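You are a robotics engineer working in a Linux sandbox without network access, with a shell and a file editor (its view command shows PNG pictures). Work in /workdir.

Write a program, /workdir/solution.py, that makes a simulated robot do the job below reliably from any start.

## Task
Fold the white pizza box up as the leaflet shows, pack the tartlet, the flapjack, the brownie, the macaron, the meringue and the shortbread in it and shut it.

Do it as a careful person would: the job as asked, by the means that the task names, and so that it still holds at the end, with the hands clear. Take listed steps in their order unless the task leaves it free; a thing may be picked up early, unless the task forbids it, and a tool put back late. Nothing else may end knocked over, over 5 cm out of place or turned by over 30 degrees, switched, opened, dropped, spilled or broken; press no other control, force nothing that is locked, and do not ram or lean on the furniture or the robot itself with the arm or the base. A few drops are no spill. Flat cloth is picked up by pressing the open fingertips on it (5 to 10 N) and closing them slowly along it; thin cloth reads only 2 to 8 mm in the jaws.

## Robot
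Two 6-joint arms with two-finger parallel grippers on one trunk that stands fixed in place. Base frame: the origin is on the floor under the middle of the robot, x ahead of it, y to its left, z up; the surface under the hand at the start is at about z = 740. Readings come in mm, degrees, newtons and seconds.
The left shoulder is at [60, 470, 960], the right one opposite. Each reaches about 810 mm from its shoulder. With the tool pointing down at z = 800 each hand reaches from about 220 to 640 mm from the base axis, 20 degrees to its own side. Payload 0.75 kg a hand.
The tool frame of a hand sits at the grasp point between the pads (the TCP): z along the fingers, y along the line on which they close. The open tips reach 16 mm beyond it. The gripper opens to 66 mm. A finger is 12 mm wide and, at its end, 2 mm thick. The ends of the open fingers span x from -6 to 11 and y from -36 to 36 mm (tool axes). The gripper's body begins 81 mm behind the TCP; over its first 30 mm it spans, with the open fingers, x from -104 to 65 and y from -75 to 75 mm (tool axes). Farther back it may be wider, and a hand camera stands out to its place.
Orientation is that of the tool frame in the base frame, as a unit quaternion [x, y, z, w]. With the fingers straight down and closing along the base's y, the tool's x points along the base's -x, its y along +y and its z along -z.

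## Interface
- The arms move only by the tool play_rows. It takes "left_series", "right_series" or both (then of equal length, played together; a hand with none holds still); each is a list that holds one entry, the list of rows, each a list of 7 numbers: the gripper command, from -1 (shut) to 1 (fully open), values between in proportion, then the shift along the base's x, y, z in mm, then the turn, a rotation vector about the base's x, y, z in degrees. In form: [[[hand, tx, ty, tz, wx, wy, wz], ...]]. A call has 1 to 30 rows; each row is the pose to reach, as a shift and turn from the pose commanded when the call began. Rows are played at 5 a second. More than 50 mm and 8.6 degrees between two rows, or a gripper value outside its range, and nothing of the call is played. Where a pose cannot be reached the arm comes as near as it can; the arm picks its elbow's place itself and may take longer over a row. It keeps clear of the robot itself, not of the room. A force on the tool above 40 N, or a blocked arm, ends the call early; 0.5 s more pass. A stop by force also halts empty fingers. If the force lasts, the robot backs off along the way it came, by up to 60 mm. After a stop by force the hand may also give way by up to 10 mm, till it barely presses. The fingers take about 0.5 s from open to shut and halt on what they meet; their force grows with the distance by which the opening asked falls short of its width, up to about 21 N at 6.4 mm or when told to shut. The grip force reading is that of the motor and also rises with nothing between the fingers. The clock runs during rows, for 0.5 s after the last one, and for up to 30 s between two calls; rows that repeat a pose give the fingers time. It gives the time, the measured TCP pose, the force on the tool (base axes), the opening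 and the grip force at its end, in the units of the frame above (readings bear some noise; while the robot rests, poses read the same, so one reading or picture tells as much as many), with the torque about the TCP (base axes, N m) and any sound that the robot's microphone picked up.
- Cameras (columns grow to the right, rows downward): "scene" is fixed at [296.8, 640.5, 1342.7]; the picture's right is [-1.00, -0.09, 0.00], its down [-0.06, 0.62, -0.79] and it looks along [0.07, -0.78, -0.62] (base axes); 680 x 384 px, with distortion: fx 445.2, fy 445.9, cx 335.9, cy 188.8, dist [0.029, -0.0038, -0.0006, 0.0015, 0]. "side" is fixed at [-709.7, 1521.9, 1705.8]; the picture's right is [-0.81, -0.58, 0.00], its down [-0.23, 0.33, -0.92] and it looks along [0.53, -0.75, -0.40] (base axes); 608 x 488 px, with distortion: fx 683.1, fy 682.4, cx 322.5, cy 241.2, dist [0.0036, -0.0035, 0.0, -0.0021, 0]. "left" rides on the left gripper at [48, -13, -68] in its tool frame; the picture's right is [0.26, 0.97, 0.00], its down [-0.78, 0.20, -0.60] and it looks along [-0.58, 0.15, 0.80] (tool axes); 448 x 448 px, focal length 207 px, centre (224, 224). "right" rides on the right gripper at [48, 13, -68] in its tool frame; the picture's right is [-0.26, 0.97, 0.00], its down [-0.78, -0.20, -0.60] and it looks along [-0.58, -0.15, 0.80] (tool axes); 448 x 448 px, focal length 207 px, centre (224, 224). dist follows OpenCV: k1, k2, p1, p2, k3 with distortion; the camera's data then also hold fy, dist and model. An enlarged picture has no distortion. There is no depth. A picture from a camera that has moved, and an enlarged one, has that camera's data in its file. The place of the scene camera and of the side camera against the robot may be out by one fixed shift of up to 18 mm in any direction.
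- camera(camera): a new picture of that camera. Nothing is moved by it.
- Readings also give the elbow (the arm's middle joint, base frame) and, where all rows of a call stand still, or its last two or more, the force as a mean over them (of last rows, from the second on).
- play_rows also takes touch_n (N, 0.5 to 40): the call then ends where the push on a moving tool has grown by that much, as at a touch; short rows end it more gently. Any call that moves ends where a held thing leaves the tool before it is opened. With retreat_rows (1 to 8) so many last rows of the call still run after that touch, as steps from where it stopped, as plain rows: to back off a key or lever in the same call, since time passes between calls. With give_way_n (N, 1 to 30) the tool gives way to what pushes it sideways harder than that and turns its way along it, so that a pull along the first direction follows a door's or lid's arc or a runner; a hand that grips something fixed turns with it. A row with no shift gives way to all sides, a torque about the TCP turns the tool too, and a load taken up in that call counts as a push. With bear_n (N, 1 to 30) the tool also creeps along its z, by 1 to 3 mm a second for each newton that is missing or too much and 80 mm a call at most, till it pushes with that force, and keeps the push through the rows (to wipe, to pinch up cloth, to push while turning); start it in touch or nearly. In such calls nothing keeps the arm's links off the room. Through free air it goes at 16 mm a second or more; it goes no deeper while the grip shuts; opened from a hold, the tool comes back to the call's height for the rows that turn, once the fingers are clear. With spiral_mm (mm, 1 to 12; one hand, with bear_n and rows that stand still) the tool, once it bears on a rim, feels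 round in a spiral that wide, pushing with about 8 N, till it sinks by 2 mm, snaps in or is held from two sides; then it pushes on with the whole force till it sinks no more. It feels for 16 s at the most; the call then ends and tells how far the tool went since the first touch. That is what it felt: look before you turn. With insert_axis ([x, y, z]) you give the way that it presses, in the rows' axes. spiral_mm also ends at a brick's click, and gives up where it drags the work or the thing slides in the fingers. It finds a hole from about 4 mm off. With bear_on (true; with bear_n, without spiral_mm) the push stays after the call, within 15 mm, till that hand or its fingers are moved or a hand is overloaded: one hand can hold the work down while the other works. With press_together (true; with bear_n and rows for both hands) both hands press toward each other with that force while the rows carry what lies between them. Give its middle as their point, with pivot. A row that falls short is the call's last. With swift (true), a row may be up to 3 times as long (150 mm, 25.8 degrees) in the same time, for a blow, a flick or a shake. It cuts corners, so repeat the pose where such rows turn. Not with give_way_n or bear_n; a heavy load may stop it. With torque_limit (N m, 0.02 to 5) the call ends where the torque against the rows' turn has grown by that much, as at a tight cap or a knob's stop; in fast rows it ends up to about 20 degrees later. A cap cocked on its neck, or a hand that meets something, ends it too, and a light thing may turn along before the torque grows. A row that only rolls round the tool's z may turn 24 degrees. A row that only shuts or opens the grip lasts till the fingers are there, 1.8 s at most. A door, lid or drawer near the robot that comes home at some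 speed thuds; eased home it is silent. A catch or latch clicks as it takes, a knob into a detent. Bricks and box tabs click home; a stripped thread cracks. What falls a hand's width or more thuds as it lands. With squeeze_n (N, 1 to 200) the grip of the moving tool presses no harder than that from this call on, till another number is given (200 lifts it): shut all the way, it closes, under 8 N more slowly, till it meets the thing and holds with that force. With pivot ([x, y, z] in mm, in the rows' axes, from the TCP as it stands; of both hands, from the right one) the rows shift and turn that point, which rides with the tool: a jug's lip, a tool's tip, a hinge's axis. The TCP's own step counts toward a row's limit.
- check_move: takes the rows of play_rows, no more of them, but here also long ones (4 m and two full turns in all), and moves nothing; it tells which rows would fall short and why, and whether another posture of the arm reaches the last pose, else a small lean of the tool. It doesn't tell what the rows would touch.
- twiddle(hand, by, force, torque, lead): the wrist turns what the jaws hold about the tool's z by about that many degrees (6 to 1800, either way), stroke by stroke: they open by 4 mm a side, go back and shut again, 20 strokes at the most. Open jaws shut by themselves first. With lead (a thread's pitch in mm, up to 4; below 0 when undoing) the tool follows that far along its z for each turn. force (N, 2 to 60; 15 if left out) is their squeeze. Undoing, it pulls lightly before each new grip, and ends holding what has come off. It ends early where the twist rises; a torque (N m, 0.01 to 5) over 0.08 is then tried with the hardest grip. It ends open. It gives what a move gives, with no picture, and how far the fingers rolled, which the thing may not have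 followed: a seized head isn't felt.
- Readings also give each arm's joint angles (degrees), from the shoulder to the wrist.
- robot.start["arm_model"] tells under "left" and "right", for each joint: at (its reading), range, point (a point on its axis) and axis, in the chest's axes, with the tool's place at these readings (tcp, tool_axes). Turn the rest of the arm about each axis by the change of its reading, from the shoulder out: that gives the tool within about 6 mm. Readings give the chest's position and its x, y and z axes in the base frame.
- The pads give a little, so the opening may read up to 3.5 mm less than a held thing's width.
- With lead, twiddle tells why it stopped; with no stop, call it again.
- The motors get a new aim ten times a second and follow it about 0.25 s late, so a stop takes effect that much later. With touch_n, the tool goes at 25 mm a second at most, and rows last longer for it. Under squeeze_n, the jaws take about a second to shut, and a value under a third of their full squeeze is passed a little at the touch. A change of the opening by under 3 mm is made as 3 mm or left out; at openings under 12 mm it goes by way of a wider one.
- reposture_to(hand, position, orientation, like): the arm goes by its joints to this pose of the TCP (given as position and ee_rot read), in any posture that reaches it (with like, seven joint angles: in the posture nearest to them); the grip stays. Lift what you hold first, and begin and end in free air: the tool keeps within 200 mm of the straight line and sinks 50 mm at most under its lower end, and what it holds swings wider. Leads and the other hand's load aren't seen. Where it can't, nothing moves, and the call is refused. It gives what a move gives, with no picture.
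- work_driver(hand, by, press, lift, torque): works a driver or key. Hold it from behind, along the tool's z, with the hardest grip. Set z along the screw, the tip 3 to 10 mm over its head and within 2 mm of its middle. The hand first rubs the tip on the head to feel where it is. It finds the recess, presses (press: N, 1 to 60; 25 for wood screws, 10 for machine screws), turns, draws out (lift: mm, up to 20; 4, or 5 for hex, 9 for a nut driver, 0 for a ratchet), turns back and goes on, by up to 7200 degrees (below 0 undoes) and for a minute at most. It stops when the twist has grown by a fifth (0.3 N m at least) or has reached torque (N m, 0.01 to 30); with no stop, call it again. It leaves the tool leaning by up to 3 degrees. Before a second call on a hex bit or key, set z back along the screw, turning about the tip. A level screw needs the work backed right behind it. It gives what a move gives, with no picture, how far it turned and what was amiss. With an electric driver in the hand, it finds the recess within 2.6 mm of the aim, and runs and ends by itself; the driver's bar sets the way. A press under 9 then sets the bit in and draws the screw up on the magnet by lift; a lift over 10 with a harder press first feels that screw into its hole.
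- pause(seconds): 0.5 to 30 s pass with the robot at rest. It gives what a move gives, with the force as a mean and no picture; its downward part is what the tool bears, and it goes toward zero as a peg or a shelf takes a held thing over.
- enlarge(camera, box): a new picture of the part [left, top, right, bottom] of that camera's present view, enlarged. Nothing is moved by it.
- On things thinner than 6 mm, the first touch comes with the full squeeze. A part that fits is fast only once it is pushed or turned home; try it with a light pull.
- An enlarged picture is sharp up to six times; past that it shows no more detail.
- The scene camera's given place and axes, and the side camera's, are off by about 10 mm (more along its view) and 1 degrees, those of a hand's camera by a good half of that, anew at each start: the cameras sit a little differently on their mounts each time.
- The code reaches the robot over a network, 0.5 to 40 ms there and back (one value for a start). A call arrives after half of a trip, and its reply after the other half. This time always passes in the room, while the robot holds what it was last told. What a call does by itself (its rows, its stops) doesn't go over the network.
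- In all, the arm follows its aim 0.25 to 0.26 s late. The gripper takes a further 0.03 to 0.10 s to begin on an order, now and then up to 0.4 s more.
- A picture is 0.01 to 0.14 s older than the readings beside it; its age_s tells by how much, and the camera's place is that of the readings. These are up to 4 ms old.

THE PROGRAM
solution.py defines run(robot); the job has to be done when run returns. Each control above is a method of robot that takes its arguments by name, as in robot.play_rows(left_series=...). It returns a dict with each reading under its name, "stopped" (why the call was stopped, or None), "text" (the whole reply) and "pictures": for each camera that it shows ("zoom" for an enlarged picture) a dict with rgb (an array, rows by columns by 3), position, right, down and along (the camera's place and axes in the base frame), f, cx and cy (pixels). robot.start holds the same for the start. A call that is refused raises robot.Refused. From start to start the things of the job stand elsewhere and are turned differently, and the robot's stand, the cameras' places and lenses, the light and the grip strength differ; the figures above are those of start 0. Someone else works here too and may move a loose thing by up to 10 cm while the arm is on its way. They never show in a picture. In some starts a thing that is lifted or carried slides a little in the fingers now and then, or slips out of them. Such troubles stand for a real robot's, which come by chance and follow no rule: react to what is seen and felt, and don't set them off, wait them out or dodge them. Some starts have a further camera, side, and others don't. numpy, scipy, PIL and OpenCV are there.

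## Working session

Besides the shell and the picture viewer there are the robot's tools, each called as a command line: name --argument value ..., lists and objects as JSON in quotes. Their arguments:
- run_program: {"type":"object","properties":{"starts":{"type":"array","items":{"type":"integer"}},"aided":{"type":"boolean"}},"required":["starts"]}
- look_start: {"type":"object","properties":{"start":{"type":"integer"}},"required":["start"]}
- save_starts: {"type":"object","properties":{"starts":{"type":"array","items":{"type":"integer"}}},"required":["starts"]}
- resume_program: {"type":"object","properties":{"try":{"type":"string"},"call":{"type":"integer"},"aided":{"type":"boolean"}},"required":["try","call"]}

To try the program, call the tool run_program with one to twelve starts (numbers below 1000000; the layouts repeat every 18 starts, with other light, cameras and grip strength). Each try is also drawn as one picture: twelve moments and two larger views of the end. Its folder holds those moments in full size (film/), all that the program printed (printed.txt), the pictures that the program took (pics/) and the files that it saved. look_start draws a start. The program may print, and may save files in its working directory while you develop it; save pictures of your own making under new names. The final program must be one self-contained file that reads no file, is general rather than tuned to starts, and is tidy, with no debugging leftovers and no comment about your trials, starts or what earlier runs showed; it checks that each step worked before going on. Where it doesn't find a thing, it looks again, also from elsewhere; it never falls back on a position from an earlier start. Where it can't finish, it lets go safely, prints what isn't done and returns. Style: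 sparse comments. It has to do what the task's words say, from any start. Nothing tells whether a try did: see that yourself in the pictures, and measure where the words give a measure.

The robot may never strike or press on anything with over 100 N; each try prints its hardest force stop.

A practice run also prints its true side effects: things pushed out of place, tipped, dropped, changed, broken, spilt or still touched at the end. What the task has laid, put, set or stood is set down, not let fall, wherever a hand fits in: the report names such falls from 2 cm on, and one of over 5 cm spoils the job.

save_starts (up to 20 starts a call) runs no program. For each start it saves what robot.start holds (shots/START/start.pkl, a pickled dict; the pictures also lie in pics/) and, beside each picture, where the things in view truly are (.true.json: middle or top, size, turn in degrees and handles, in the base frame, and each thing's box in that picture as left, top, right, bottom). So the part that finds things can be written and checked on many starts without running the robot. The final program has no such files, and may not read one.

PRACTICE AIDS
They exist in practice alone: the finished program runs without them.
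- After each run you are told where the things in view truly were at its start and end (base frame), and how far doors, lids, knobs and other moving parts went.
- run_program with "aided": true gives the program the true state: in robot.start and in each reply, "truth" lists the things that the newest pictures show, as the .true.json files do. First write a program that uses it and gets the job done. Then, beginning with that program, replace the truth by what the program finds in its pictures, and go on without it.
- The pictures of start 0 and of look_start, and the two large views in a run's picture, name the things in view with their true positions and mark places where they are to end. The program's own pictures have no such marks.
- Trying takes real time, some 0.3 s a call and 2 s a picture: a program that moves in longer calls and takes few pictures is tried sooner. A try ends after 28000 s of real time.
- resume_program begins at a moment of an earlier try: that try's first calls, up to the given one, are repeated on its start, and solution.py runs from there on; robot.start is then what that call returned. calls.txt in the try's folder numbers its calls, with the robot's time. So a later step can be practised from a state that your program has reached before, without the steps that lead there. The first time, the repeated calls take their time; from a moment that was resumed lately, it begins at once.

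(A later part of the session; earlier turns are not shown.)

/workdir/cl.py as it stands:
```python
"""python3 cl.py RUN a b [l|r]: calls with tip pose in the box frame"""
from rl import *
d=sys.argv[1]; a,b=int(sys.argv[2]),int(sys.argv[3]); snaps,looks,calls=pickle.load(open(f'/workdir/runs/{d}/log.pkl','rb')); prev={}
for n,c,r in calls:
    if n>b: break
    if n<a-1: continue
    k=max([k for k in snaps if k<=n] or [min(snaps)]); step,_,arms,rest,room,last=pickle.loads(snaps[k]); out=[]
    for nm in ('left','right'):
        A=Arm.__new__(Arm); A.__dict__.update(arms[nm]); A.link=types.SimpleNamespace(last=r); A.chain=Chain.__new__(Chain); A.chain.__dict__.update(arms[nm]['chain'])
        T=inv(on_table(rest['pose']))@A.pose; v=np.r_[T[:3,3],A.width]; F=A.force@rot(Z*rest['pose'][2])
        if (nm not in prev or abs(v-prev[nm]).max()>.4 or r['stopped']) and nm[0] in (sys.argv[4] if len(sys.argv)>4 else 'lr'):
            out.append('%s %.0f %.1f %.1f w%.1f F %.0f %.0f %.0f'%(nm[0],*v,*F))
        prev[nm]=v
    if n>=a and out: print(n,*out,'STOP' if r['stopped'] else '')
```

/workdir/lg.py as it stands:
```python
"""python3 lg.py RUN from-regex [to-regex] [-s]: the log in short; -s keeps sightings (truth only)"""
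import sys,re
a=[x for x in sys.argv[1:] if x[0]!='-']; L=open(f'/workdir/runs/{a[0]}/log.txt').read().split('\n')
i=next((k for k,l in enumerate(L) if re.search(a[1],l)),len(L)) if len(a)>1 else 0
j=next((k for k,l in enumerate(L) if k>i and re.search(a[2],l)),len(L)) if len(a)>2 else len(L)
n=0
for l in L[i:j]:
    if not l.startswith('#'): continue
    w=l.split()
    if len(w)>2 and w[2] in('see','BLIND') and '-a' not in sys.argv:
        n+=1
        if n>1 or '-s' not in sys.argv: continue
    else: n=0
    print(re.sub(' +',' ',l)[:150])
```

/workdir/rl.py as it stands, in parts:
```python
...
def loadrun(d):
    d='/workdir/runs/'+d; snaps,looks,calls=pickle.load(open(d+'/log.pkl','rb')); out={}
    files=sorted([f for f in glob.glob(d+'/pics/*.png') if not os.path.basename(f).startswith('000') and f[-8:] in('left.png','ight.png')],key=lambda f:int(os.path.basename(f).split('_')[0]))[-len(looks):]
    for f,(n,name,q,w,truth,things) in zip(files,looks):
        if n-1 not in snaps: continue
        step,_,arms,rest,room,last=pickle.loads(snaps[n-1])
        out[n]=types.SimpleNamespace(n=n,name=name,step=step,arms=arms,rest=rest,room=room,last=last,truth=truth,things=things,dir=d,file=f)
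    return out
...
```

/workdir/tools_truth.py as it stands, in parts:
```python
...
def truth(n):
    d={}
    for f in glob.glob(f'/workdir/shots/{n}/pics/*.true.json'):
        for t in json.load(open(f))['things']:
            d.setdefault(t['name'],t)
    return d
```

```bash
cd /workdir; cat p/f_room.py p/k_pack.py
```

```text
# ---------------------------------------------------------------- the room on the table

HAND = np.array([(x, side * y, z) for x, y, z in
                 [(-8, 36, 0), (8, 36, 0), (-11, 46, -27), (11, 46, -27), (-12, 57, -54), (15, 57, -54), (0, 78, -66), (0, 78, -94),
                  (0, 78, -130), (45, 35, -68), (77, 30, -84), (77, 20, -130), (-107, 35, -106), (-107, 20, -155),
                  (-70, 70, -110), (35, 35, -230), (-35, 35, -230)] for side in (1, -1)])
KEEP_OUT = 184, 842    # the robot keeps its hands in front of or above this corner of its beam


def carried(T, points):
    """The points in each of many frames."""
    return points @ np.swapaxes(T[..., :3, :3], -1, -2) + T[..., None, :3, 3]


def yielding(clearance, give):
    """For a limit that may be passed by a little where nothing else leaves room."""
    return np.clip(3.5 + 2 * clearance / give, clearance, clearance + give)


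class Room:
    """What limits the hands and the box. Clearances are in mm, for arrays of points or poses."""

    def __init__(self, pose):
        blank, self.misread = apply(on_table(pose), EDGE_POINT), {'left': 0, 'right': 0}
        self.edge, self.end = blank[:, 0].min(), blank[:, 1].min() - 110    # the table's near edge and right end
        self.foot, self.slant = pose[0] + 150, 0    # the leaflet: x at y = 0, and dx / dy
        self.left_end, self.right_end = 150, -1000
        self.tray, self.tray_size = shift(y=1000), 0

    def survey(self, views, pose):
        """Finds the leaflet's foot and the table's near edge, as straight steps in the views laid on the table."""
        corner, size, scale = np.array([BEAM, -720]), (200, 300), 3
        cells = corner + (np.indices(size).transpose(1, 2, 0) + .5) * scale
        blank = panel_at((cells - pose[:2]) @ rot(Z * pose[2])[:2, :2]) >= 0
        free = cv2.erode(np.uint8(~blank), np.ones((5, 5), np.uint8))
        rises, changes, counts = np.zeros((3, *size), np.float32)
        for view in views:
            rgb, seen = view.from_above(corner, size, scale, TABLE)
            step = 2 * np.gradient(np.log(np.float32(rgb) + 10), axis=0)
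            seen = cv2.erode(np.uint8(seen), np.ones((3, 3), np.uint8)) * free
            rises += np.clip(step.min(2), -.3, .3) * seen
            changes += np.clip(abs(step).max(2), 0, .2) * seen
            counts += seen
        (x, y), best = cells.transpose(2, 0, 1), [10, .06]
        reach = apply(on_table(pose), EDGE_POINT)[:, 0]
        self.foot, self.edge = reach.max(), min(reach.min(), BEAM)
        self.misread = {view.arm.name: np.minimum(view.arm.misread(frame(down(), (250, -150, 780))), 4) for view in views}
        for slant in np.arange(-.2, .21, .01):
            path = np.stack(np.broadcast_arrays(np.arange(size[1]), (x + slant * (y - pose[1]) - BEAM) / scale - .5), -1)
            seen = sample(counts, path)
            rise, change = (sample(total, path) / (seen + .3) for total in (rises, changes))
            score = rise.sum(1) * (x[:, 0] > pose[0] + 120)
            k = score.argmax()
            if score[k] > best[0]:
                best[0], self.foot, self.slant = score[k], x[k, 0] - slant * pose[1] - 3, slant
                along = y[0, np.convolve(rise[k] > .15, np.ones(9), 'same') > 7]
                self.left_end = along.max(initial=-150) + 30
                self.right_end = min(along.min(initial=0) - 40, self.left_end - 485)
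            score = change.sum(1) / ((seen > .5).sum(1) + 30) * (x[:, 0] < pose[0] - 90)
            if abs(slant) < .07 and score.max() > best[1]:
                best[1], self.edge = score.max(), min(x[score.argmax(), 0], pose[0] - 130)

    def set_tray(self, places):
        middle, size, yaw = cv2.minAreaRect(np.float32([p[:2] for p in places]))
        self.tray, self.tray_size = on_table((*middle, yaw)), np.array(size) / 2 + 47
        self.left_end = min([self.left_end] + [y - 60 for x, y, _ in places if x + 25 > self.foot + self.slant * y])

    def from_leaflet(self, points):
        x, y, z = np.moveaxis(points, -1, 0)
        before = self.foot + self.slant * y + .33 * (z - TABLE) - x
        return np.max([before, y - self.left_end, np.minimum(self.right_end - y, before + 110)], 0)

    def from_beam(self, points):
        return (points[..., ::2] - KEEP_OUT).max(-1)

    def from_tray(self, points):
        x, y, z = np.moveaxis(apply(inv(self.tray), points), -1, 0)
        length, width = np.broadcast_to(self.tray_size, 2)
        return np.max([abs(x) - length, abs(y) - width, 3 * (z - 26)], 0)

    def margin(self, arm, T, plain=False):
        hand = carried(T, HAND)
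        from_shoulder = np.linalg.norm((hand - arm.shoulder)[..., :2], axis=-1) - 110
        from_beam = self.from_beam(hand + self.misread[arm.name])
        return np.minimum(arm.slack(T, plain), np.min([self.from_leaflet(hand), from_beam, from_shoulder], (0, -1)))

    def work_margin(self, arm, T):
        """The margin, with the fingers also off the tray, and over the table where they press."""
        tips = carried(T, HAND[:4])
        over_table = np.maximum(tips[..., 0] - self.edge + 10, 10 * (tips[..., 2] - TABLE - 10))
        return np.minimum(self.margin(arm, T), np.minimum(over_table, self.from_tray(tips) - 5).min(-1))

    def box_margin(self, boxes, angles):
        index = np.flatnonzero(~EDGE_CREASE | (EDGE_PANEL == 0))[::14]
        points = carried(boxes, apply(shift(z=-TABLE), edge_points(stacked(angles, (0, 0, 0)), index)))
        beam = np.maximum(self.from_beam(points) + 9, 3 * (BEAM_HEIGHTS[0] - points[..., 2]))
        free = np.min([yielding(self.from_leaflet(points), 22), yielding(points[..., 1] - self.end, 70),
                       self.from_tray(points), beam], (0, -1))
        weight = carried(boxes, np.array([(0, 0, 0), centre_of_mass(angles)]))
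        return np.minimum(free, weight[..., 0].min(-1) - self.edge - 40)

    def vantage(self, arm, target, distance, lean=(0, 0), roll=0, aim=18, floor=TABLE + 70):
        """The free pose nearest to the wish from which the camera sees the target, aim degrees off the tool's axis.
        The lean is toward the shoulder and across."""
        bearing, best = heading(target - arm.shoulder), np.inf
        for more, across, farther in np.ndindex(9, 5, 4):
            more, across = 8 * (more - 4), 12 * (across - 2)
            R = rot(Z * bearing) @ rot((lean[1] + across, -lean[0] - more, 0)) @ down(-roll)
            sight = (distance + 50 * farther) * np.array([-sin(aim), 0, cos(aim)])
            T = frame(R, target - R @ (arm.mount[:3, 3] + sight))
            short = max(0, 25 - self.margin(arm, T, True)) + max(0, floor - carried(T, HAND)[:, 2].min())
            cost = 3 * short + np.hypot(more, across) + 9 * farther + 4 * max(0, lean[0] + more - 36)
            if cost < best:
                best, pose = cost, T
        return shift(*ray(bearing) * min(0, arm.slack(pose) - 15)) @ pose


# ---------------------------------------------------------------- packing

SPOTS = {'tartlet': (-46, 17), 'flapjack': (22, 51), 'brownie': (46, -58),
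         'macaron': (-43, -55), 'meringue': (49, -4), 'shortbread': (0, -19)}
TILTS = np.arange(0, 41, 5)
SQUEEZE = 4.5


def hand_surface(opening):
    finger = [(x, y, -h) for h in (0, 9, 18, 27, 40, 54)
              for x in (-5.1 - .345 * h, 5.1 + .2 * h) for y in (.12 * h, 2.2 + .33 * h)]
    fingers = np.r_[finger, FINGER[6:10]] + (0, opening / 2, 0)
    body = [(x, 30, -h) for x, h in ((43, 72), (60, 78), (77, 84), (-50, 90), (-70, 97), (-88, 100), (-107, 104))]
    half = np.r_[fingers, body]
    return np.r_[half, half * (1, -1, 1)]


def pastry_outline(name):
    length, width = PASTRIES[name][:2]
    ways = ray(np.arange(0, 360, 15)).T
    radii = width / 2 if not length else 1 / (abs(ways) / (length / 2, width / 2)).max(1, keepdims=True)
    return np.c_[ways * radii, np.zeros(len(ways))]


def grasp_pose(grasp):
    """A grasp is the x and y of the pastry's middle, the z of its foot, and the hand's yaw, tilt and lean."""
    *point, yaw, tilt, lean = grasp
    height = 3 + 5.1 * sin(tilt) + 25 * abs(sin(lean))
    R = rot(Z * yaw) @ rot(-Y * tilt) @ rot(X * lean) @ down()
    return frame(R, point + Z * height + rot(Z * yaw) @ X * 6 * sin(tilt))


class Clutter:
    """How far points are from the box's walls and from the other pastries."""
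    CORNER, SIZE = np.array([150, -500]), (640, 1000)

    def __init__(self, bench, without):
        cells = np.float32(np.indices(self.SIZE).transpose(1, 2, 0) + self.CORNER + .5)
        x, y = ((cells - bench.pose[:2]) @ rot(Z * bench.pose[2])[:2, :2]).transpose(2, 0, 1)
        self.walls = np.max([np.min([98.5 - abs(x), y + 96, 100 - y], 0), abs(x) - 106, -110 - y], 0)
        self.food = np.full(self.SIZE, 99.)
        for name, place in bench.places().items():
            if name != without:
                self.food = np.minimum(self.food, beyond_outline(name, place[2], cells - place[:2]))

    def clearance(self, points, from_walls=0, top=26):
        i, j = np.moveaxis(np.clip(points[..., :2] - self.CORNER, 0, np.array(self.SIZE) - 1).astype(int), -1, 0)
        z = points[..., 2] - TABLE
        return np.minimum(np.maximum(self.walls[i, j] - from_walls, z - 53), np.maximum(self.food[i, j], z - top)).min(-1)


class Packer:
    """Takes one pastry gently by its sides and sets it down in the box."""

    def __init__(self, bench, name):
        self.bench, self.name = bench, name
        self.length, self.width = PASTRIES[name][:2]
        self.opening, self.outline = min(66, self.width + 22), pastry_outline(name)

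    def picks(self, arm, clutter):
        """For each tilt, the best score and grasp."""
        x, y, yaw = self.bench.pastries[self.name]
        foot = TABLE + 4 * (self.bench.room.from_tray(np.array([x, y, TABLE])) < 0)
        bearing, surface = heading((x, y) - arm.shoulder[:2]), hand_surface(self.opening)
        rolls = wrap(yaw - bearing + np.arange(0, 360, 15 if not self.length else 90 if self.length == self.width else 180))
        for tilt in TILTS:
            grasps = np.array([(x, y, foot, bearing + roll, tilt, lean) for roll in rolls[abs(rolls) < 115]
                               for lean in (0, -5, 5, -10, 10, -15, 15)])
            T = np.array([grasp_pose(grasp) for grasp in grasps])
            score = np.minimum(np.minimum(2 * clutter.clearance(carried(T, surface)), self.bench.room.margin(arm, T, True) + 6), 14)
            score -= .4 * abs(grasps[:, 5]) + .01 * abs(grasps[:, 3] - bearing)
            yield score.max(), grasps[score.argmax()]

    def puts(self, arm, clutter, tilts=TILTS):
        """For each tilt, the best score and grasp for setting the pastry down."""
        spots = np.stack(np.meshgrid(np.arange(-72, 73, 3), np.arange(-72, 69, 3), [CARD]), -1).reshape(-1, 3)
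        cost = .2 * np.linalg.norm(spots[:, :2] - SPOTS[self.name], axis=1)
        spots, surface = apply(self.bench.box, spots), hand_surface(self.width + 6)
        bearing = heading(self.bench.pose[:2] - arm.shoulder[:2])
        square = bearing + (self.bench.pose[2] - bearing + 45) % 90 - 45
        for tilt in tilts:
            best = -np.inf, None
            for yaw in square + np.arange(-45, 46, 15):
                own = clutter.clearance(spots[:, None] + self.outline @ rot(Z * yaw).T, 5) + 1
                k = np.argsort(cost - 2 * np.minimum(own, 7))[:400]
                T = np.tile(grasp_pose((0, 0, 0, yaw, tilt, 0)), (len(k), 1, 1))
                T[:, :3, 3] += spots[k]
                free = 2 * np.minimum(own[k], clutter.clearance(carried(T, surface), -1, 18))
                score = np.minimum(np.minimum(free, self.bench.room.margin(arm, T, True) + 8), 14) - cost[k]
                score -= abs(yaw - square) * (.12 if self.length else .005)
                if score.max() > best[0]:
                    best = score.max(), np.r_[spots[k[score.argmax()]], yaw, tilt, 0]
            yield best

    def plan(self):
        """The hand and the grasps; the pastry may be set down a little tilted."""
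        clutter, plans = Clutter(self.bench, self.name), []
        for hand in (self.bench.left, self.bench.right):
            picks = list(self.picks(hand.arm, clutter))
            for score, put in self.puts(hand.arm, clutter):
                plans += [(other + score - .25 * abs(pick[4] - put[4]) - .04 * put[4], hand, pick, put)
                          for other, pick in picks if abs(pick[4] - put[4]) <= 20]
            best = max(plans, key=lambda plan: plan[0])
            if best[0] > 8:
                break
        if best[0] < -15:
            raise Failed(f'the {self.name} is out of reach')
        _, self.hand, self.pick, self.put = best

    def locate(self):
        """Finds the pastry anew: near where it was, else anywhere."""
        bench, near = self.bench, self.bench.places()[self.name]
        bench.right.park()
        for roll in (0, 60, -60):
            bench.left.view((*near[:2], TABLE), 290, roll, 12)
            place = find_pastry(bench.left.arm.look(), self.name, near, 110)
            if place is not None:
                return bench.note(self.name, place)
        bench.find_pastries([self.name])

    def take(self):
        """Tells whether the pastry is in the fingers."""
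        bench = self.bench
        self.plan()
        hand, arm = self.hand, self.hand.arm
        bench.other(hand).park()
        hand.visit(inv(bench.box) @ shift(z=95) @ grasp_pose(self.pick), 66)
        place = find_pastry(arm.look(), self.name, self.pick, 15)
        if place is None or np.linalg.norm(place[:2] - self.pick[:2]) > 20:
            return False
        self.pick[:2] = bench.pastries[self.name][:2] = place[:2]
        if self.length > self.width:
            self.pick[3] += (place[2] - self.pick[3] + 90) % 180 - 90
        T = grasp_pose(self.pick)
        arm.go(shift(z=25) @ T, self.opening, step=25)
        arm.settle(2, 1.5)
        arm.go(T, step=8)
        arm.settle(1, 1.5)
        arm.grip(0, 9, SQUEEZE)
        if -10 < arm.width - self.width < 7:
            return True
        arm.grip(66, 3)
        arm.rise(50, step=15)
        return False

    def carry(self, start, end):
        """From grasp to grasp, no higher than needed; stays above the last."""
        clutter, surface = Clutter(self.bench, self.name), hand_surface(self.width)
        n = int(max(np.linalg.norm(end[:2] - start[:2]) / 18, abs(end - start)[3:].max() / 5)) + 2
        way, lifts, heights = np.linspace(start, end, n), np.arange(14, 90, 3), []
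        for grasp in way:
            points = np.r_[apply(grasp_pose(grasp), surface), self.outline @ rot(Z * grasp[3]).T + grasp[:3] - 4 * Z]
            heights.append(lifts[np.argmax(clutter.clearance(points + lifts[:, None, None] * Z) > 7)])
        heights = [max(heights[max(k - 1, 0):k + 2]) for k in range(n)]
        poses = [shift(z=height) @ grasp_pose(grasp) for height, grasp in zip(heights, way)]
        self.hand.arm.go(poses[0], step=12, slips=0)
        self.hand.arm.play(poses + poses[-1:], slips=0)

    def set_down(self):
        bench, arm, start = self.bench, self.hand.arm, self.pick
        for _ in range(3):
            self.carry(start, self.put)
            start, before = self.put, bench.pose
            bench.glance(self.hand, enough=.75)
            if np.linalg.norm(bench.pose - before) < 4:
                break
            self.put = next(self.puts(arm, Clutter(bench, self.name), [self.put[4]]))[1]
        T = grasp_pose(self.put)
        arm.go(shift(z=13) @ T, step=12)
        arm.settle(2, 1.5)
        arm.go(shift(z=-1) @ T, step=4, hold=1)
        if arm.width < self.width - 12:
            raise Blocked(f'the {self.name} has slipped out')
        arm.grip(arm.width + 8, 3)
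        bench.note(self.name, self.put[[0, 1, 3]])
        arm.go(shift(z=12) @ arm.goal @ shift(z=-14), step=8)
        self.hand.clear()

    def recover(self):
        """After a stop: sets the pastry down where it came from if it is still held."""
        hand = self.hand
        if abs(hand.arm.width - self.width) < 12:
            try:
                hand.clear(75)
                hand.arm.go(shift(z=75) @ grasp_pose(self.pick), step=18, turn=5)
                hand.arm.go(grasp_pose(self.pick), step=8, hold=1)
            except Blocked:
                pass
        self.bench.note(self.name, np.r_[hand.arm.pose[:2, 3], 0], packed=False)
        hand.back_off(min(66, self.width + 12))

    def pack(self):
        for _ in range(8):
            if self.name in self.bench.packed:
                return
            try:
                if self.take():
                    self.set_down()
                    continue
            except Blocked:
                self.recover()
            self.locate()
        raise Failed(f'the {self.name} could not be packed')


def pack_needs(bench, share=1):
    return [(bench.left, grasp_pose((x, y, CARD, 110, share * tilt, 0))) for x, y, tilt in ((-46, 17, 22), (22, 51, 24), (-43, -55, 16))]
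```

```bash
cd /workdir; ls runs/100_start125/ runs/100_start125/pics | head -30; ls runs/100_start125/pics | wc -l; cat ov.py; cat ov2.py; cat rl.py; python3 lg.py 100_start125 'crease the' 'raise the back' -s | head -70
```

```text
runs/100_start125/:
calls.txt
film
film.png
log.pkl
log.txt
pics
printed.txt
solution.py

runs/100_start125/pics:
000_left.json
000_left.png
000_right.json
000_right.png
000_scene.json
000_scene.png
000_side.json
000_side.png
008_right.json
008_right.png
011_right.json
011_right.png
015_right.json
015_right.png
018_right.json
018_right.png
022_right.json
022_right.png
025_right.json
220
"""python3 ov.py RUN:CALL ... overlays with the true angles, pose refitted"""
from rl import *
ims=[]; runs={}
for a in sys.argv[1:]:
    d,n=a.split(':'); R=runs.get(d) or loadrun(d); runs[d]=R; o=R[min(R,key=lambda k:abs(k-int(n)))]; v=mkview(o)
    ang={**o.rest['angles'],**o.truth}; s=Sighting(v,o.rest['pose'],ang,{},(6,2)); print(a,'%.2f'%s.agreement(),{n:(int(f),int(c)) for n,f,c in zip(NAMES,s.fits,s.seen) if c>3})
    ims.append(draw(s,1.5 if len(sys.argv)<6 else 1.15))
sheet(ims,2 if len(ims)<5 else 3)
"""python3 ov2.py RUN:CALL ... : left the glance's result with the logged prior, right the true angles"""
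from rl import *
ims=[]; runs={}
def replay(o,v,otherwise=None):
    b=Bench.__new__(Bench); b.__dict__.update(o.rest); b.doubts=dict(b.doubts)
    hand=types.SimpleNamespace(arm=types.SimpleNamespace(look=lambda:v,goal=None))
    S=[]; old=Sighting.__init__
    def f(self,*a,**k): old(self,*a,**k); S.append(self)
    Sighting.__init__=f; ok=b.glance(hand,otherwise); Sighting.__init__=old
    return max(S,key=lambda s:(s.angles is b.angles,s.score())),S
if __name__=='__main__':
  for a in sys.argv[1:]:
    d,n=a.split(':'); R=runs.get(d) or loadrun(d); runs[d]=R; o=R[min(R,key=lambda k:abs(k-int(n)))]; v=mkview(o)
    s,S=replay(o,v); ims.append(draw(s,1.3))
    print(a,[(round(x.agreement(),2),round(x.score())) for x in S],{n:(round(o.rest['angles'][n]),round(s.angles[n]),round(o.truth.get(n,0))) for n,x in o.rest['doubts'].items() if x>2})
    s=Sighting(v,o.rest['pose'],{**o.rest['angles'],**o.truth},{},(6,2)); print('  true %.2f'%s.agreement(),round(s.score()),{n:(int(f),int(c)) for n,f,c in zip(NAMES,s.fits,s.seen) if c>5 and f<.8*c})
    ims.append(draw(s,1.3))
  sheet(ims,2)
"""replay helpers for logged runs"""
from off import *
import os
def loadrun(d):
    d='/workdir/runs/'+d; snaps,looks,calls=pickle.load(open(d+'/log.pkl','rb')); out={}
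    files=sorted([f for f in glob.glob(d+'/pics/*.png') if not os.path.basename(f).startswith('000') and f[-8:] in('left.png','ight.png')],key=lambda f:int(os.path.basename(f).split('_')[0]))[-len(looks):]
    for f,(n,name,q,w,truth,things) in zip(files,looks):
        if n-1 not in snaps: continue
        step,_,arms,rest,room,last=pickle.loads(snaps[n-1])
        out[n]=types.SimpleNamespace(n=n,name=name,step=step,arms=arms,rest=rest,room=room,last=last,truth=truth,things=things,dir=d,file=f)
    return out
def mkview(o):
    link=types.SimpleNamespace(last=o.last,arms=[])
    for nm in (('left' if o.name=='right' else 'right'),o.name):
        a=Arm.__new__(Arm); a.__dict__.update(o.arms[nm]); a.link=link; link.arms.append(a)
        a.chain=Chain.__new__(Chain); a.chain.__dict__.update(o.arms[nm]['chain'])
    f=o.file; assert f.endswith(o.name+'.png')
    import json; j=json.load(open(f[:-3]+'json'))
    return View(a,dict(rgb=np.array(Image.open(f).convert('RGB')),f=j['f'],cx=j['cx'],cy=j['cy']))
#565 803s == crease the wings and the flap 17:37
#570 809s see r 356 -126 162 d2 0.81/148*
#575 816s feel far wing level -1.6 skew -0.1
#585 828s bite far wing tilt 15 w 15.0 x -29.7 extra 10
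#590 834s see r 356 -127 163 d1 0.77/187* fwi 17(1)?
#598 846s bite far wing tilt 35 w 0.0 x -19.0 extra 12
#603 853s see r 361 -129 163 d5 0.80/174* fwi 3(3)?
#615 871s bite far wing tilt 25 w 50.0 x -41.0 extra 4
#620 877s see r 359 -125 162 d4 0.85/184 fwi 23(17)?
#630 892s bite far wing tilt 48 w 33.6 x -23.0 extra 4
#631 893s STOP row 1 (right hand): the force on the tool passed its limit 
#638 900s see r 349 -114 158 d16 0.81/125* fwi 42(41)
#648 917s bite far wing tilt 48 w 2.8 x -11.9 extra 6
#653 924s see r 347 -115 159 d2 0.79/130* fwi 70(70)
#664 945s overbend far wing top 168 168
#667 948s see r 346 -115 158 d1 0.78/156* fwi 106(97)
#667 948s MOVE [ 346. -115. 158.] -> [ 368. -112. 172.] [ 390. -110. 186.] grip [-103. 0. 30.]
#677 965s see r 393 -112 185 d4 0.94/60
#682 971s feel flap level -2.0 skew 0.1
#695 987s bite flap tilt 25 w 47.2 x -11.3 extra 2
#700 993s see r 393 -111 185 d2 0.96/88 flap 16(15)?
#709 1007s bite flap tilt 38 w 35.7 x -5.1 extra 7
#714 1014s see r 394 -103 184 d8 0.94/86 flap 23(28)?
#723 1028s bite flap tilt 38 w 30.1 x -0.9 extra 3
#728 1035s see r 393 -98 184 d6 0.94/64 flap 38(38)?
#738 1049s bite flap tilt 38 w 2.4 x -6.1 extra 4
#743 1056s see r 394 -96 184 d2 0.89/46 flap 68(68)
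#754 1074s overbend flap top 128 128
#757 1077s see r 394 -97 184 d0 0.92/47 flap 71(69)
#767 1095s overbend flap top 135 135
#770 1097s see r 394 -97 184 d0 0.89/39 flap 77(76)
#778 1107s feel near wing level -1.5 skew 0.5
#790 1122s bite near wing tilt 25 w 47.2 x -14.2 extra 5
#795 1127s see r 396 -96 184 d2 0.83/198* nwi 17(15)?
#804 1143s bite near wing tilt 48 w 35.7 x -5.2 extra 2
#809 1149s see r 402 -94 185 d6 0.80/164* nwi -2(34)?
#813 1156s bite near wing tilt -3 w 41.6 x -6.5 extra 6
#818 1162s see r 401 -95 185 d1 0.84/178* nwi 6(34)?
#828 1178s bite near wing tilt 48 w 2.1 x -2.5 extra 9
#833 1185s see r 400 -95 185 d1 0.78/144* nwi 76(76)
#844 1204s overbend near wing top 168 168
#847 1207s see r 400 -95 184 d0 0.79/198* nwi 110(97)
```

```bash
cd /workdir; python3 ov2.py 100_start125:851 100_start125:868 100_start125:883 100_start125:886; grep -n "def sheet" -A8 off.py; python3 cl.py 100_start125 851 877 r
```

```text
100_start125:851 [(np.float64(0.82), 33), (np.float64(0.82), 33), (np.float64(0.8), 32)] {}
  true 0.84 35 {'far wing': (3, 6)}
100_start125:868 [(np.float64(0.77), 86), (np.float64(0.78), 88), (np.float64(0.77), 87)] {'back': (11, 10, 0), 'lid': (1, 1, 16)}
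  true 0.75 87 {'base': (1, 5), 'back': (5, 7), 'near wall': (11, 14), 'near back ear': (7, 9), 'near wing': (4, 7), 'far back ear': (6, 8), 'far wing': (5, 8)}
100_start125:883 [(np.float64(0.59), 41), (np.float64(0.62), 54), (np.float64(0.56), 30)] {'back': (38, 41, 0), 'lid': (11, 27, 9)}
  true 0.76 104 {'rim': (5, 11), 'inner': (5, 11), 'flap': (22, 36)}
100_start125:886 [(np.float64(0.69), 57), (np.float64(0.74), 68), (np.float64(0.69), 57)] {'back': (38, 40, 0), 'lid': (11, 25, 9)}
  true 0.84 94 {'flap': (10, 16), 'far wing': (5, 13)}
18:def sheet(ims,cols,size=None,out='/workdir/v/m.png'):
19-    if size: ims=[cv2.resize(i,(size,int(size*i.shape[0]/i.shape[1])),interpolation=cv2.INTER_AREA) for i in ims]
20-    ims=ims+[ims[0]*0]*(-len(ims)%cols)
21-    Image.fromarray(np.vstack([np.hstack(ims[i:i+cols]) for i in range(0,len(ims),cols)])).save(out)
22-TP=np.load('/workdir/truepose.npy'); TP[:,2]=np.degrees(TP[:,2])%360
858 r -2 379.4 82.1 w29.7 F 1 -0 1 
859 r 0 365.7 20.8 w29.7 F -0 1 2 
860 r 2 363.4 19.1 w2.4 F -0 -1 6 
861 r 2 232.2 217.6 w2.4 F 3 0 -6 
862 r 1 228.1 219.6 w2.4 F 4 0 -4 
863 r 0 297.5 164.5 w2.4 F -3 -2 -2 
864 r 0 298.7 164.7 w60.2 F -3 -1 0 
865 r -0 280.1 225.0 w60.2 F -0 1 -2 
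866 r -0 330.5 199.7 w65.5 F -2 -1 -0 
869 r 2 399.3 114.2 w0.0 F -1 0 0 
870 r -2 395.2 5.2 w0.0 F 2 -1 1 
871 r -2 331.6 5.6 w0.0 F -2 1 -2 
872 r -4 37.9 186.5 w0.0 F 2 1 0 
873 r -4 35.3 178.7 w0.0 F 2 2 -0 
874 r -2 37.8 179.1 w0.0 F 1 2 1 
875 r 2 291.1 131.7 w0.0 F 1 0 0 
876 r -0 333.2 80.5 w0.0 F 2 -2 1 
877 r -0 333.4 80.1 w0.0 F 1 -2 2 
```

View /workdir/v/m.png

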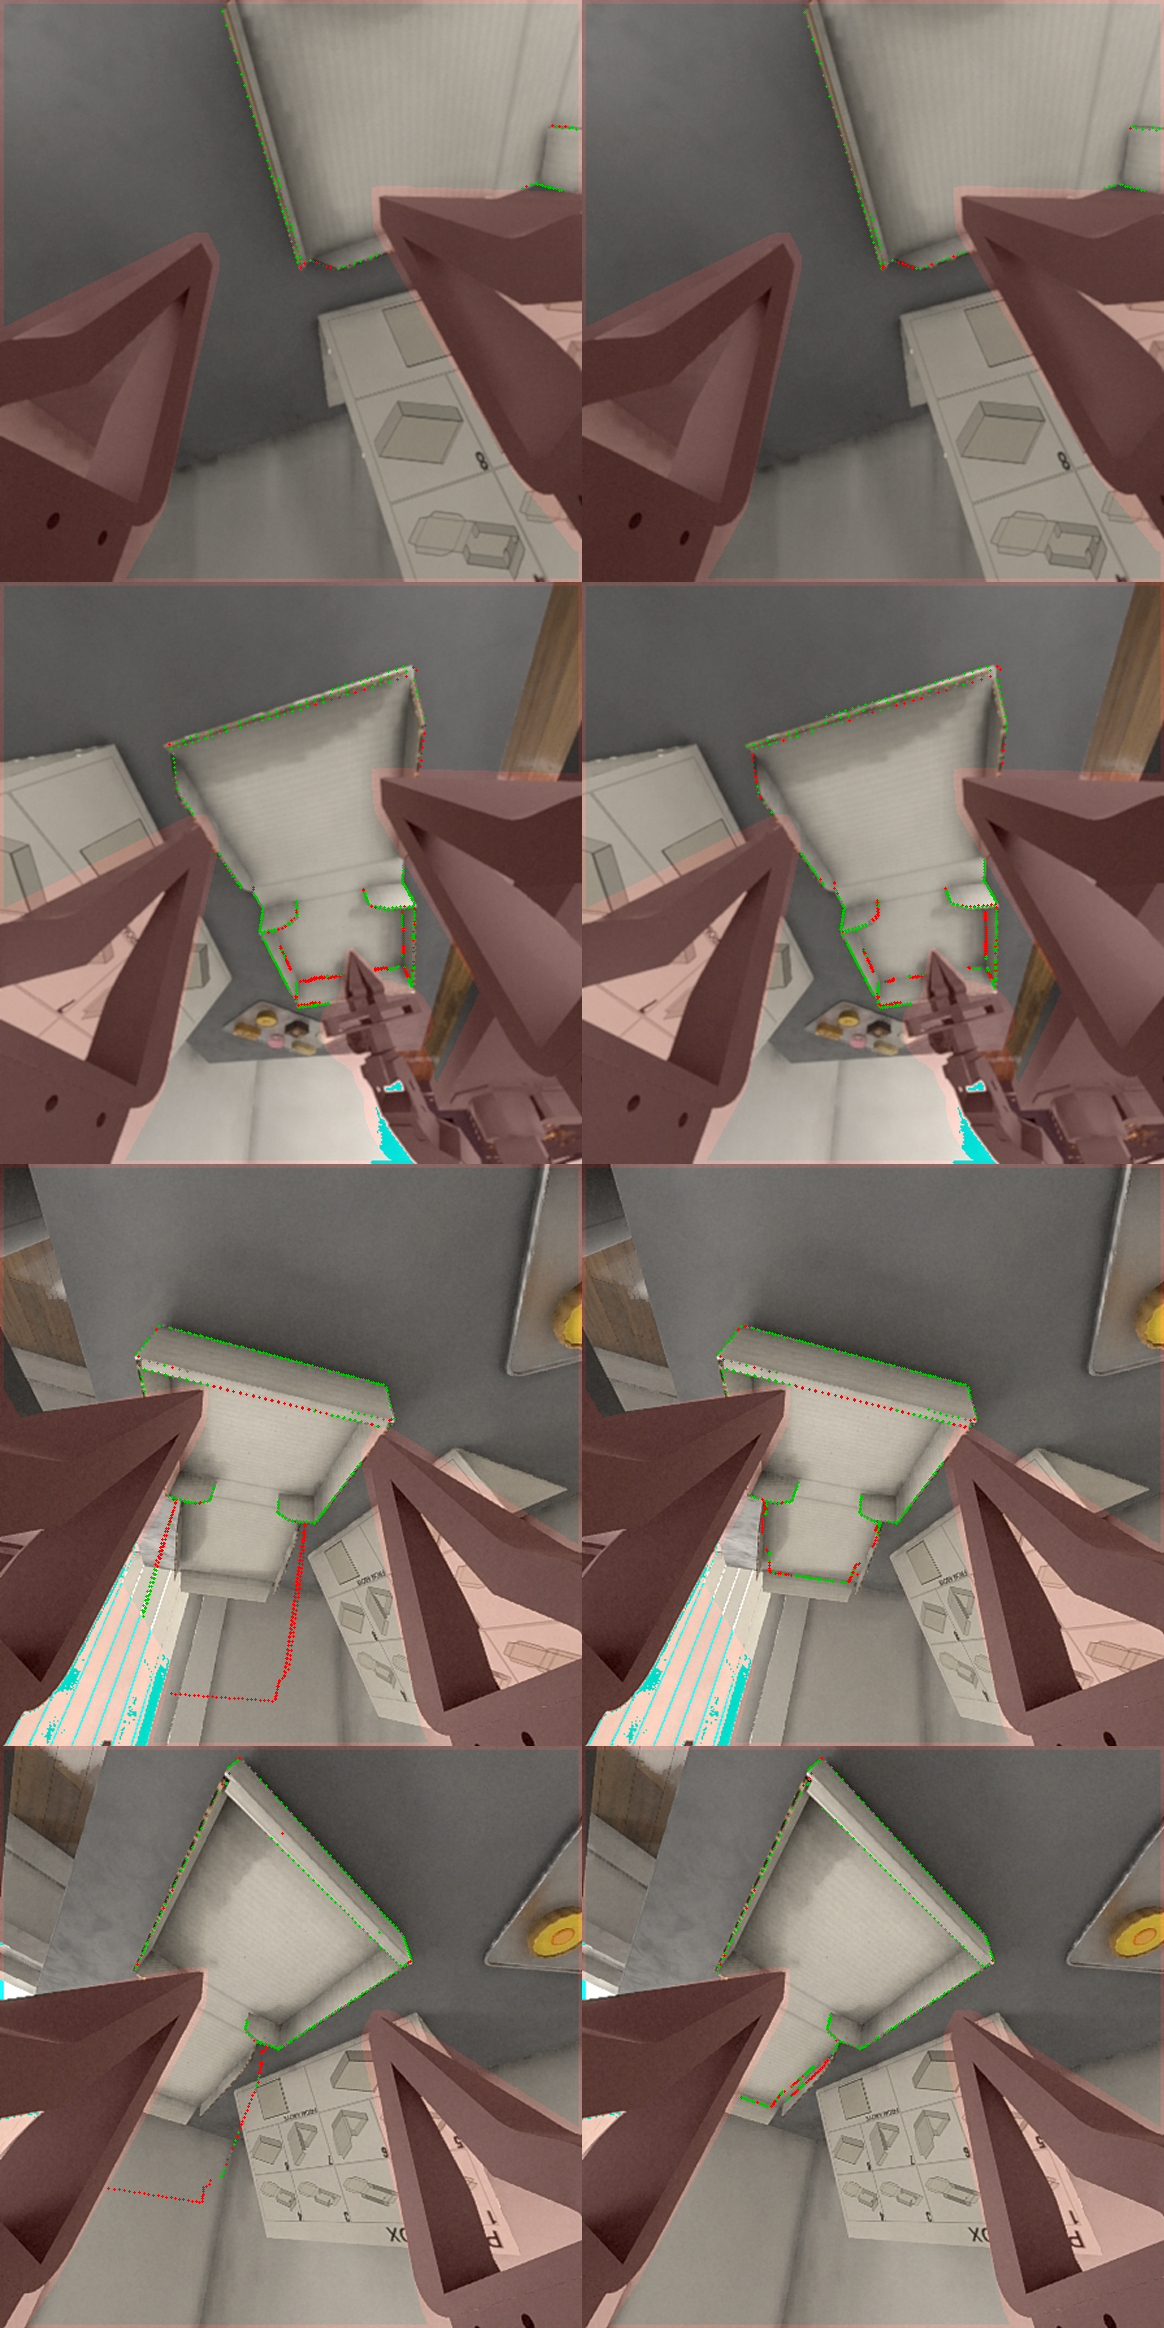

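```bash
cd /workdir; python3 - <<'E'
from rl import *
R=loadrun('100_start125')
for n in (565,847,851,868,883,886,899,902,905,1021,1036):
    o=R[min(R,key=lambda k:abs(k-n))]
    print(o.n,{k:round(v) for k,v in o.truth.items()})
    print('   est',{k:round(v) for k,v in o.rest['angles'].items() if 'ear' in k})
E
ls runs/100_start125/film; cat mk.py
```

```text
565 {'near wall': 89, 'near front ear': 90, 'front': 89, 'rim': 82, 'inner': 97, 'near back ear': 81, 'back': 0, 'far wall': 89, 'lid': 0, 'far back ear': 80, 'near wing': 0, 'far wing': 0, 'far front ear': 90, 'flap': 0}
   est {'near wall': 89, 'near front ear': 90, 'near back ear': 83, 'near wing': 0, 'far front ear': 90, 'far back ear': 81}
847 {'near wall': 89, 'near front ear': 90, 'front': 90, 'rim': 82, 'inner': 97, 'near back ear': 80, 'back': 0, 'far wall': 90, 'lid': 0, 'far back ear': 80, 'near wing': 97, 'far wing': 97, 'far front ear': 90, 'flap': 76}
   est {'near wall': 89, 'near front ear': 90, 'near back ear': 83, 'near wing': 94, 'far front ear': 90, 'far back ear': 81}
851 {'near wall': 89, 'near front ear': 90, 'front': 90, 'rim': 82, 'inner': 97, 'near back ear': 80, 'back': 0, 'far wall': 90, 'lid': 0, 'far back ear': 80, 'near wing': 97, 'far wing': 97, 'far front ear': 90, 'flap': 76}
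   est {'near wall': 89, 'near front ear': 90, 'near back ear': 83, 'near wing': 96, 'far front ear': 90, 'far back ear': 81}
868 {'near wall': 89, 'near front ear': 90, 'front': 90, 'rim': 82, 'inner': 97, 'near back ear': 81, 'back': 0, 'far wall': 89, 'lid': 16, 'far back ear': 80, 'near wing': 97, 'far wing': 97, 'far front ear': 90, 'flap': 73}
   est {'near wall': 89, 'near front ear': 90, 'near back ear': 83, 'near wing': 96, 'far front ear': 90, 'far back ear': 81}
883 {'near wall': 89, 'near front ear': 90, 'front': 90, 'rim': 82, 'inner': 97, 'near back ear': 81, 'back': 0, 'far wall': 89, 'lid': 9, 'far back ear': 80, 'near wing': 97, 'far wing': 97, 'far front ear': 90, 'flap': 70}
   est {'near wall': 89, 'near front ear': 90, 'near back ear': 83, 'near wing': 96, 'far front ear': 90, 'far back ear': 81}
886 {'near wall': 89, 'near front ear': 90, 'front': 90, 'rim': 82, 'inner': 97, 'near back ear': 81, 'back': 0, 'far wall': 89, 'lid': 9, 'far back ear': 80, 'near wing': 97, 'far wing': 97, 'far front ear': 90, 'flap': 70}
   est {'near wall': 89, 'near front ear': 90, 'near back ear': 83, 'near wing': 96, 'far front ear': 90, 'far back ear': 81}
899 {'near wall': 89, 'near front ear': 90, 'front': 90, 'rim': 82, 'inner': 97, 'near back ear': 81, 'back': 6, 'far wall': 89, 'lid': 14, 'far back ear': 81, 'near wing': 97, 'far wing': 97, 'far front ear': 90, 'flap': 70}
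   est {'near wall': 89, 'near front ear': 90, 'near back ear': 83, 'near wing': 96, 'far front ear': 90, 'far back ear': 81}
902 {'near wall': 89, 'near front ear': 90, 'front': 90, 'rim': 82, 'inner': 97, 'near back ear': 81, 'back': 6, 'far wall': 89, 'lid': 14, 'far back ear': 81, 'near wing': 97, 'far wing': 97, 'far front ear': 90, 'flap': 70}
   est {'near wall': 89, 'near front ear': 90, 'near back ear': 83, 'near wing': 96, 'far front ear': 90, 'far back ear': 81}
905 {'near wall': 89, 'near front ear': 90, 'front': 90, 'rim': 82, 'inner': 97, 'near back ear': 81, 'back': 6, 'far wall': 89, 'lid': 14, 'far back ear': 81, 'near wing': 97, 'far wing': 97, 'far front ear': 90, 'flap': 70}
   est {'near wall': 89, 'near front ear': 90, 'near back ear': 83, 'near wing': 96, 'far front ear': 90, 'far back ear': 81}
1021 {'near wall': 89, 'near front ear': 90, 'front': 90, 'rim': 82, 'inner': 97, 'near back ear': 81, 'back': 6, 'far wall': 89, 'lid': 14, 'far back ear': 81, 'near wing': 97, 'far wing': 97, 'far front ear': 90, 'flap': 70}
   est {'near wall': 89, 'near front ear': 90, 'near back ear': 83, 'near wing': 96, 'far front ear': 90, 'far back ear': 81}
1036 {'near wall': 89, 'near front ear': 90, 'front': 90, 'rim': 82, 'inner': 97, 'near back ear': 81, 'back': 6, 'far wall': 89, 'lid': 14, 'far back ear': 81, 'near wing': 97, 'far wing': 97, 'far front ear': 90, 'flap': 70}
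   est {'near wall': 89, 'near front ear': 90, 'near back ear': 83, 'near wing': 96, 'far front ear': 90, 'far back ear': 81}
00_0s.png
01_44s.png
02_104s.png
03_163s.png
04_260s.png
05_406s.png
06_621s.png
07_767s.png
08_945s.png
09_1166s.png
10_1513s.png
11_1859s.png
"""python3 mk.py [last=N] [RUN_startS:CALL ...] [extra.py]  -> solution.py with the development wrapper"""
import sys,glob,pickle
src=''.join(open(f).read() for f in sorted(glob.glob('/workdir/p/[a-y]_*.py')))+open('/workdir/dbg.py').read()
last=99; res=[]
for a in sys.argv[1:]:
    if a.startswith('last='): last=int(a[5:])
    elif a.endswith('.py'): src+=open(a).read()
    else:
        d,c=a.split(':'); sn=pickle.load(open(f'/workdir/runs/{d}/log.pkl','rb'))[0]
        if c[0]=='s': c=min(k for k in sn if pickle.loads(sn[k])[0]>=int(c[1:]))
        c=max(k for k in sn if k<=int(c)); res.append(sn[c]); print(d,'call',c,'step',pickle.loads(sn[c])[0])
src+=f'LAST={last}\nRESUME={res!r}\n'
compile(src,'solution.py','exec'); open('/workdir/solution.py','w').write(src)
```

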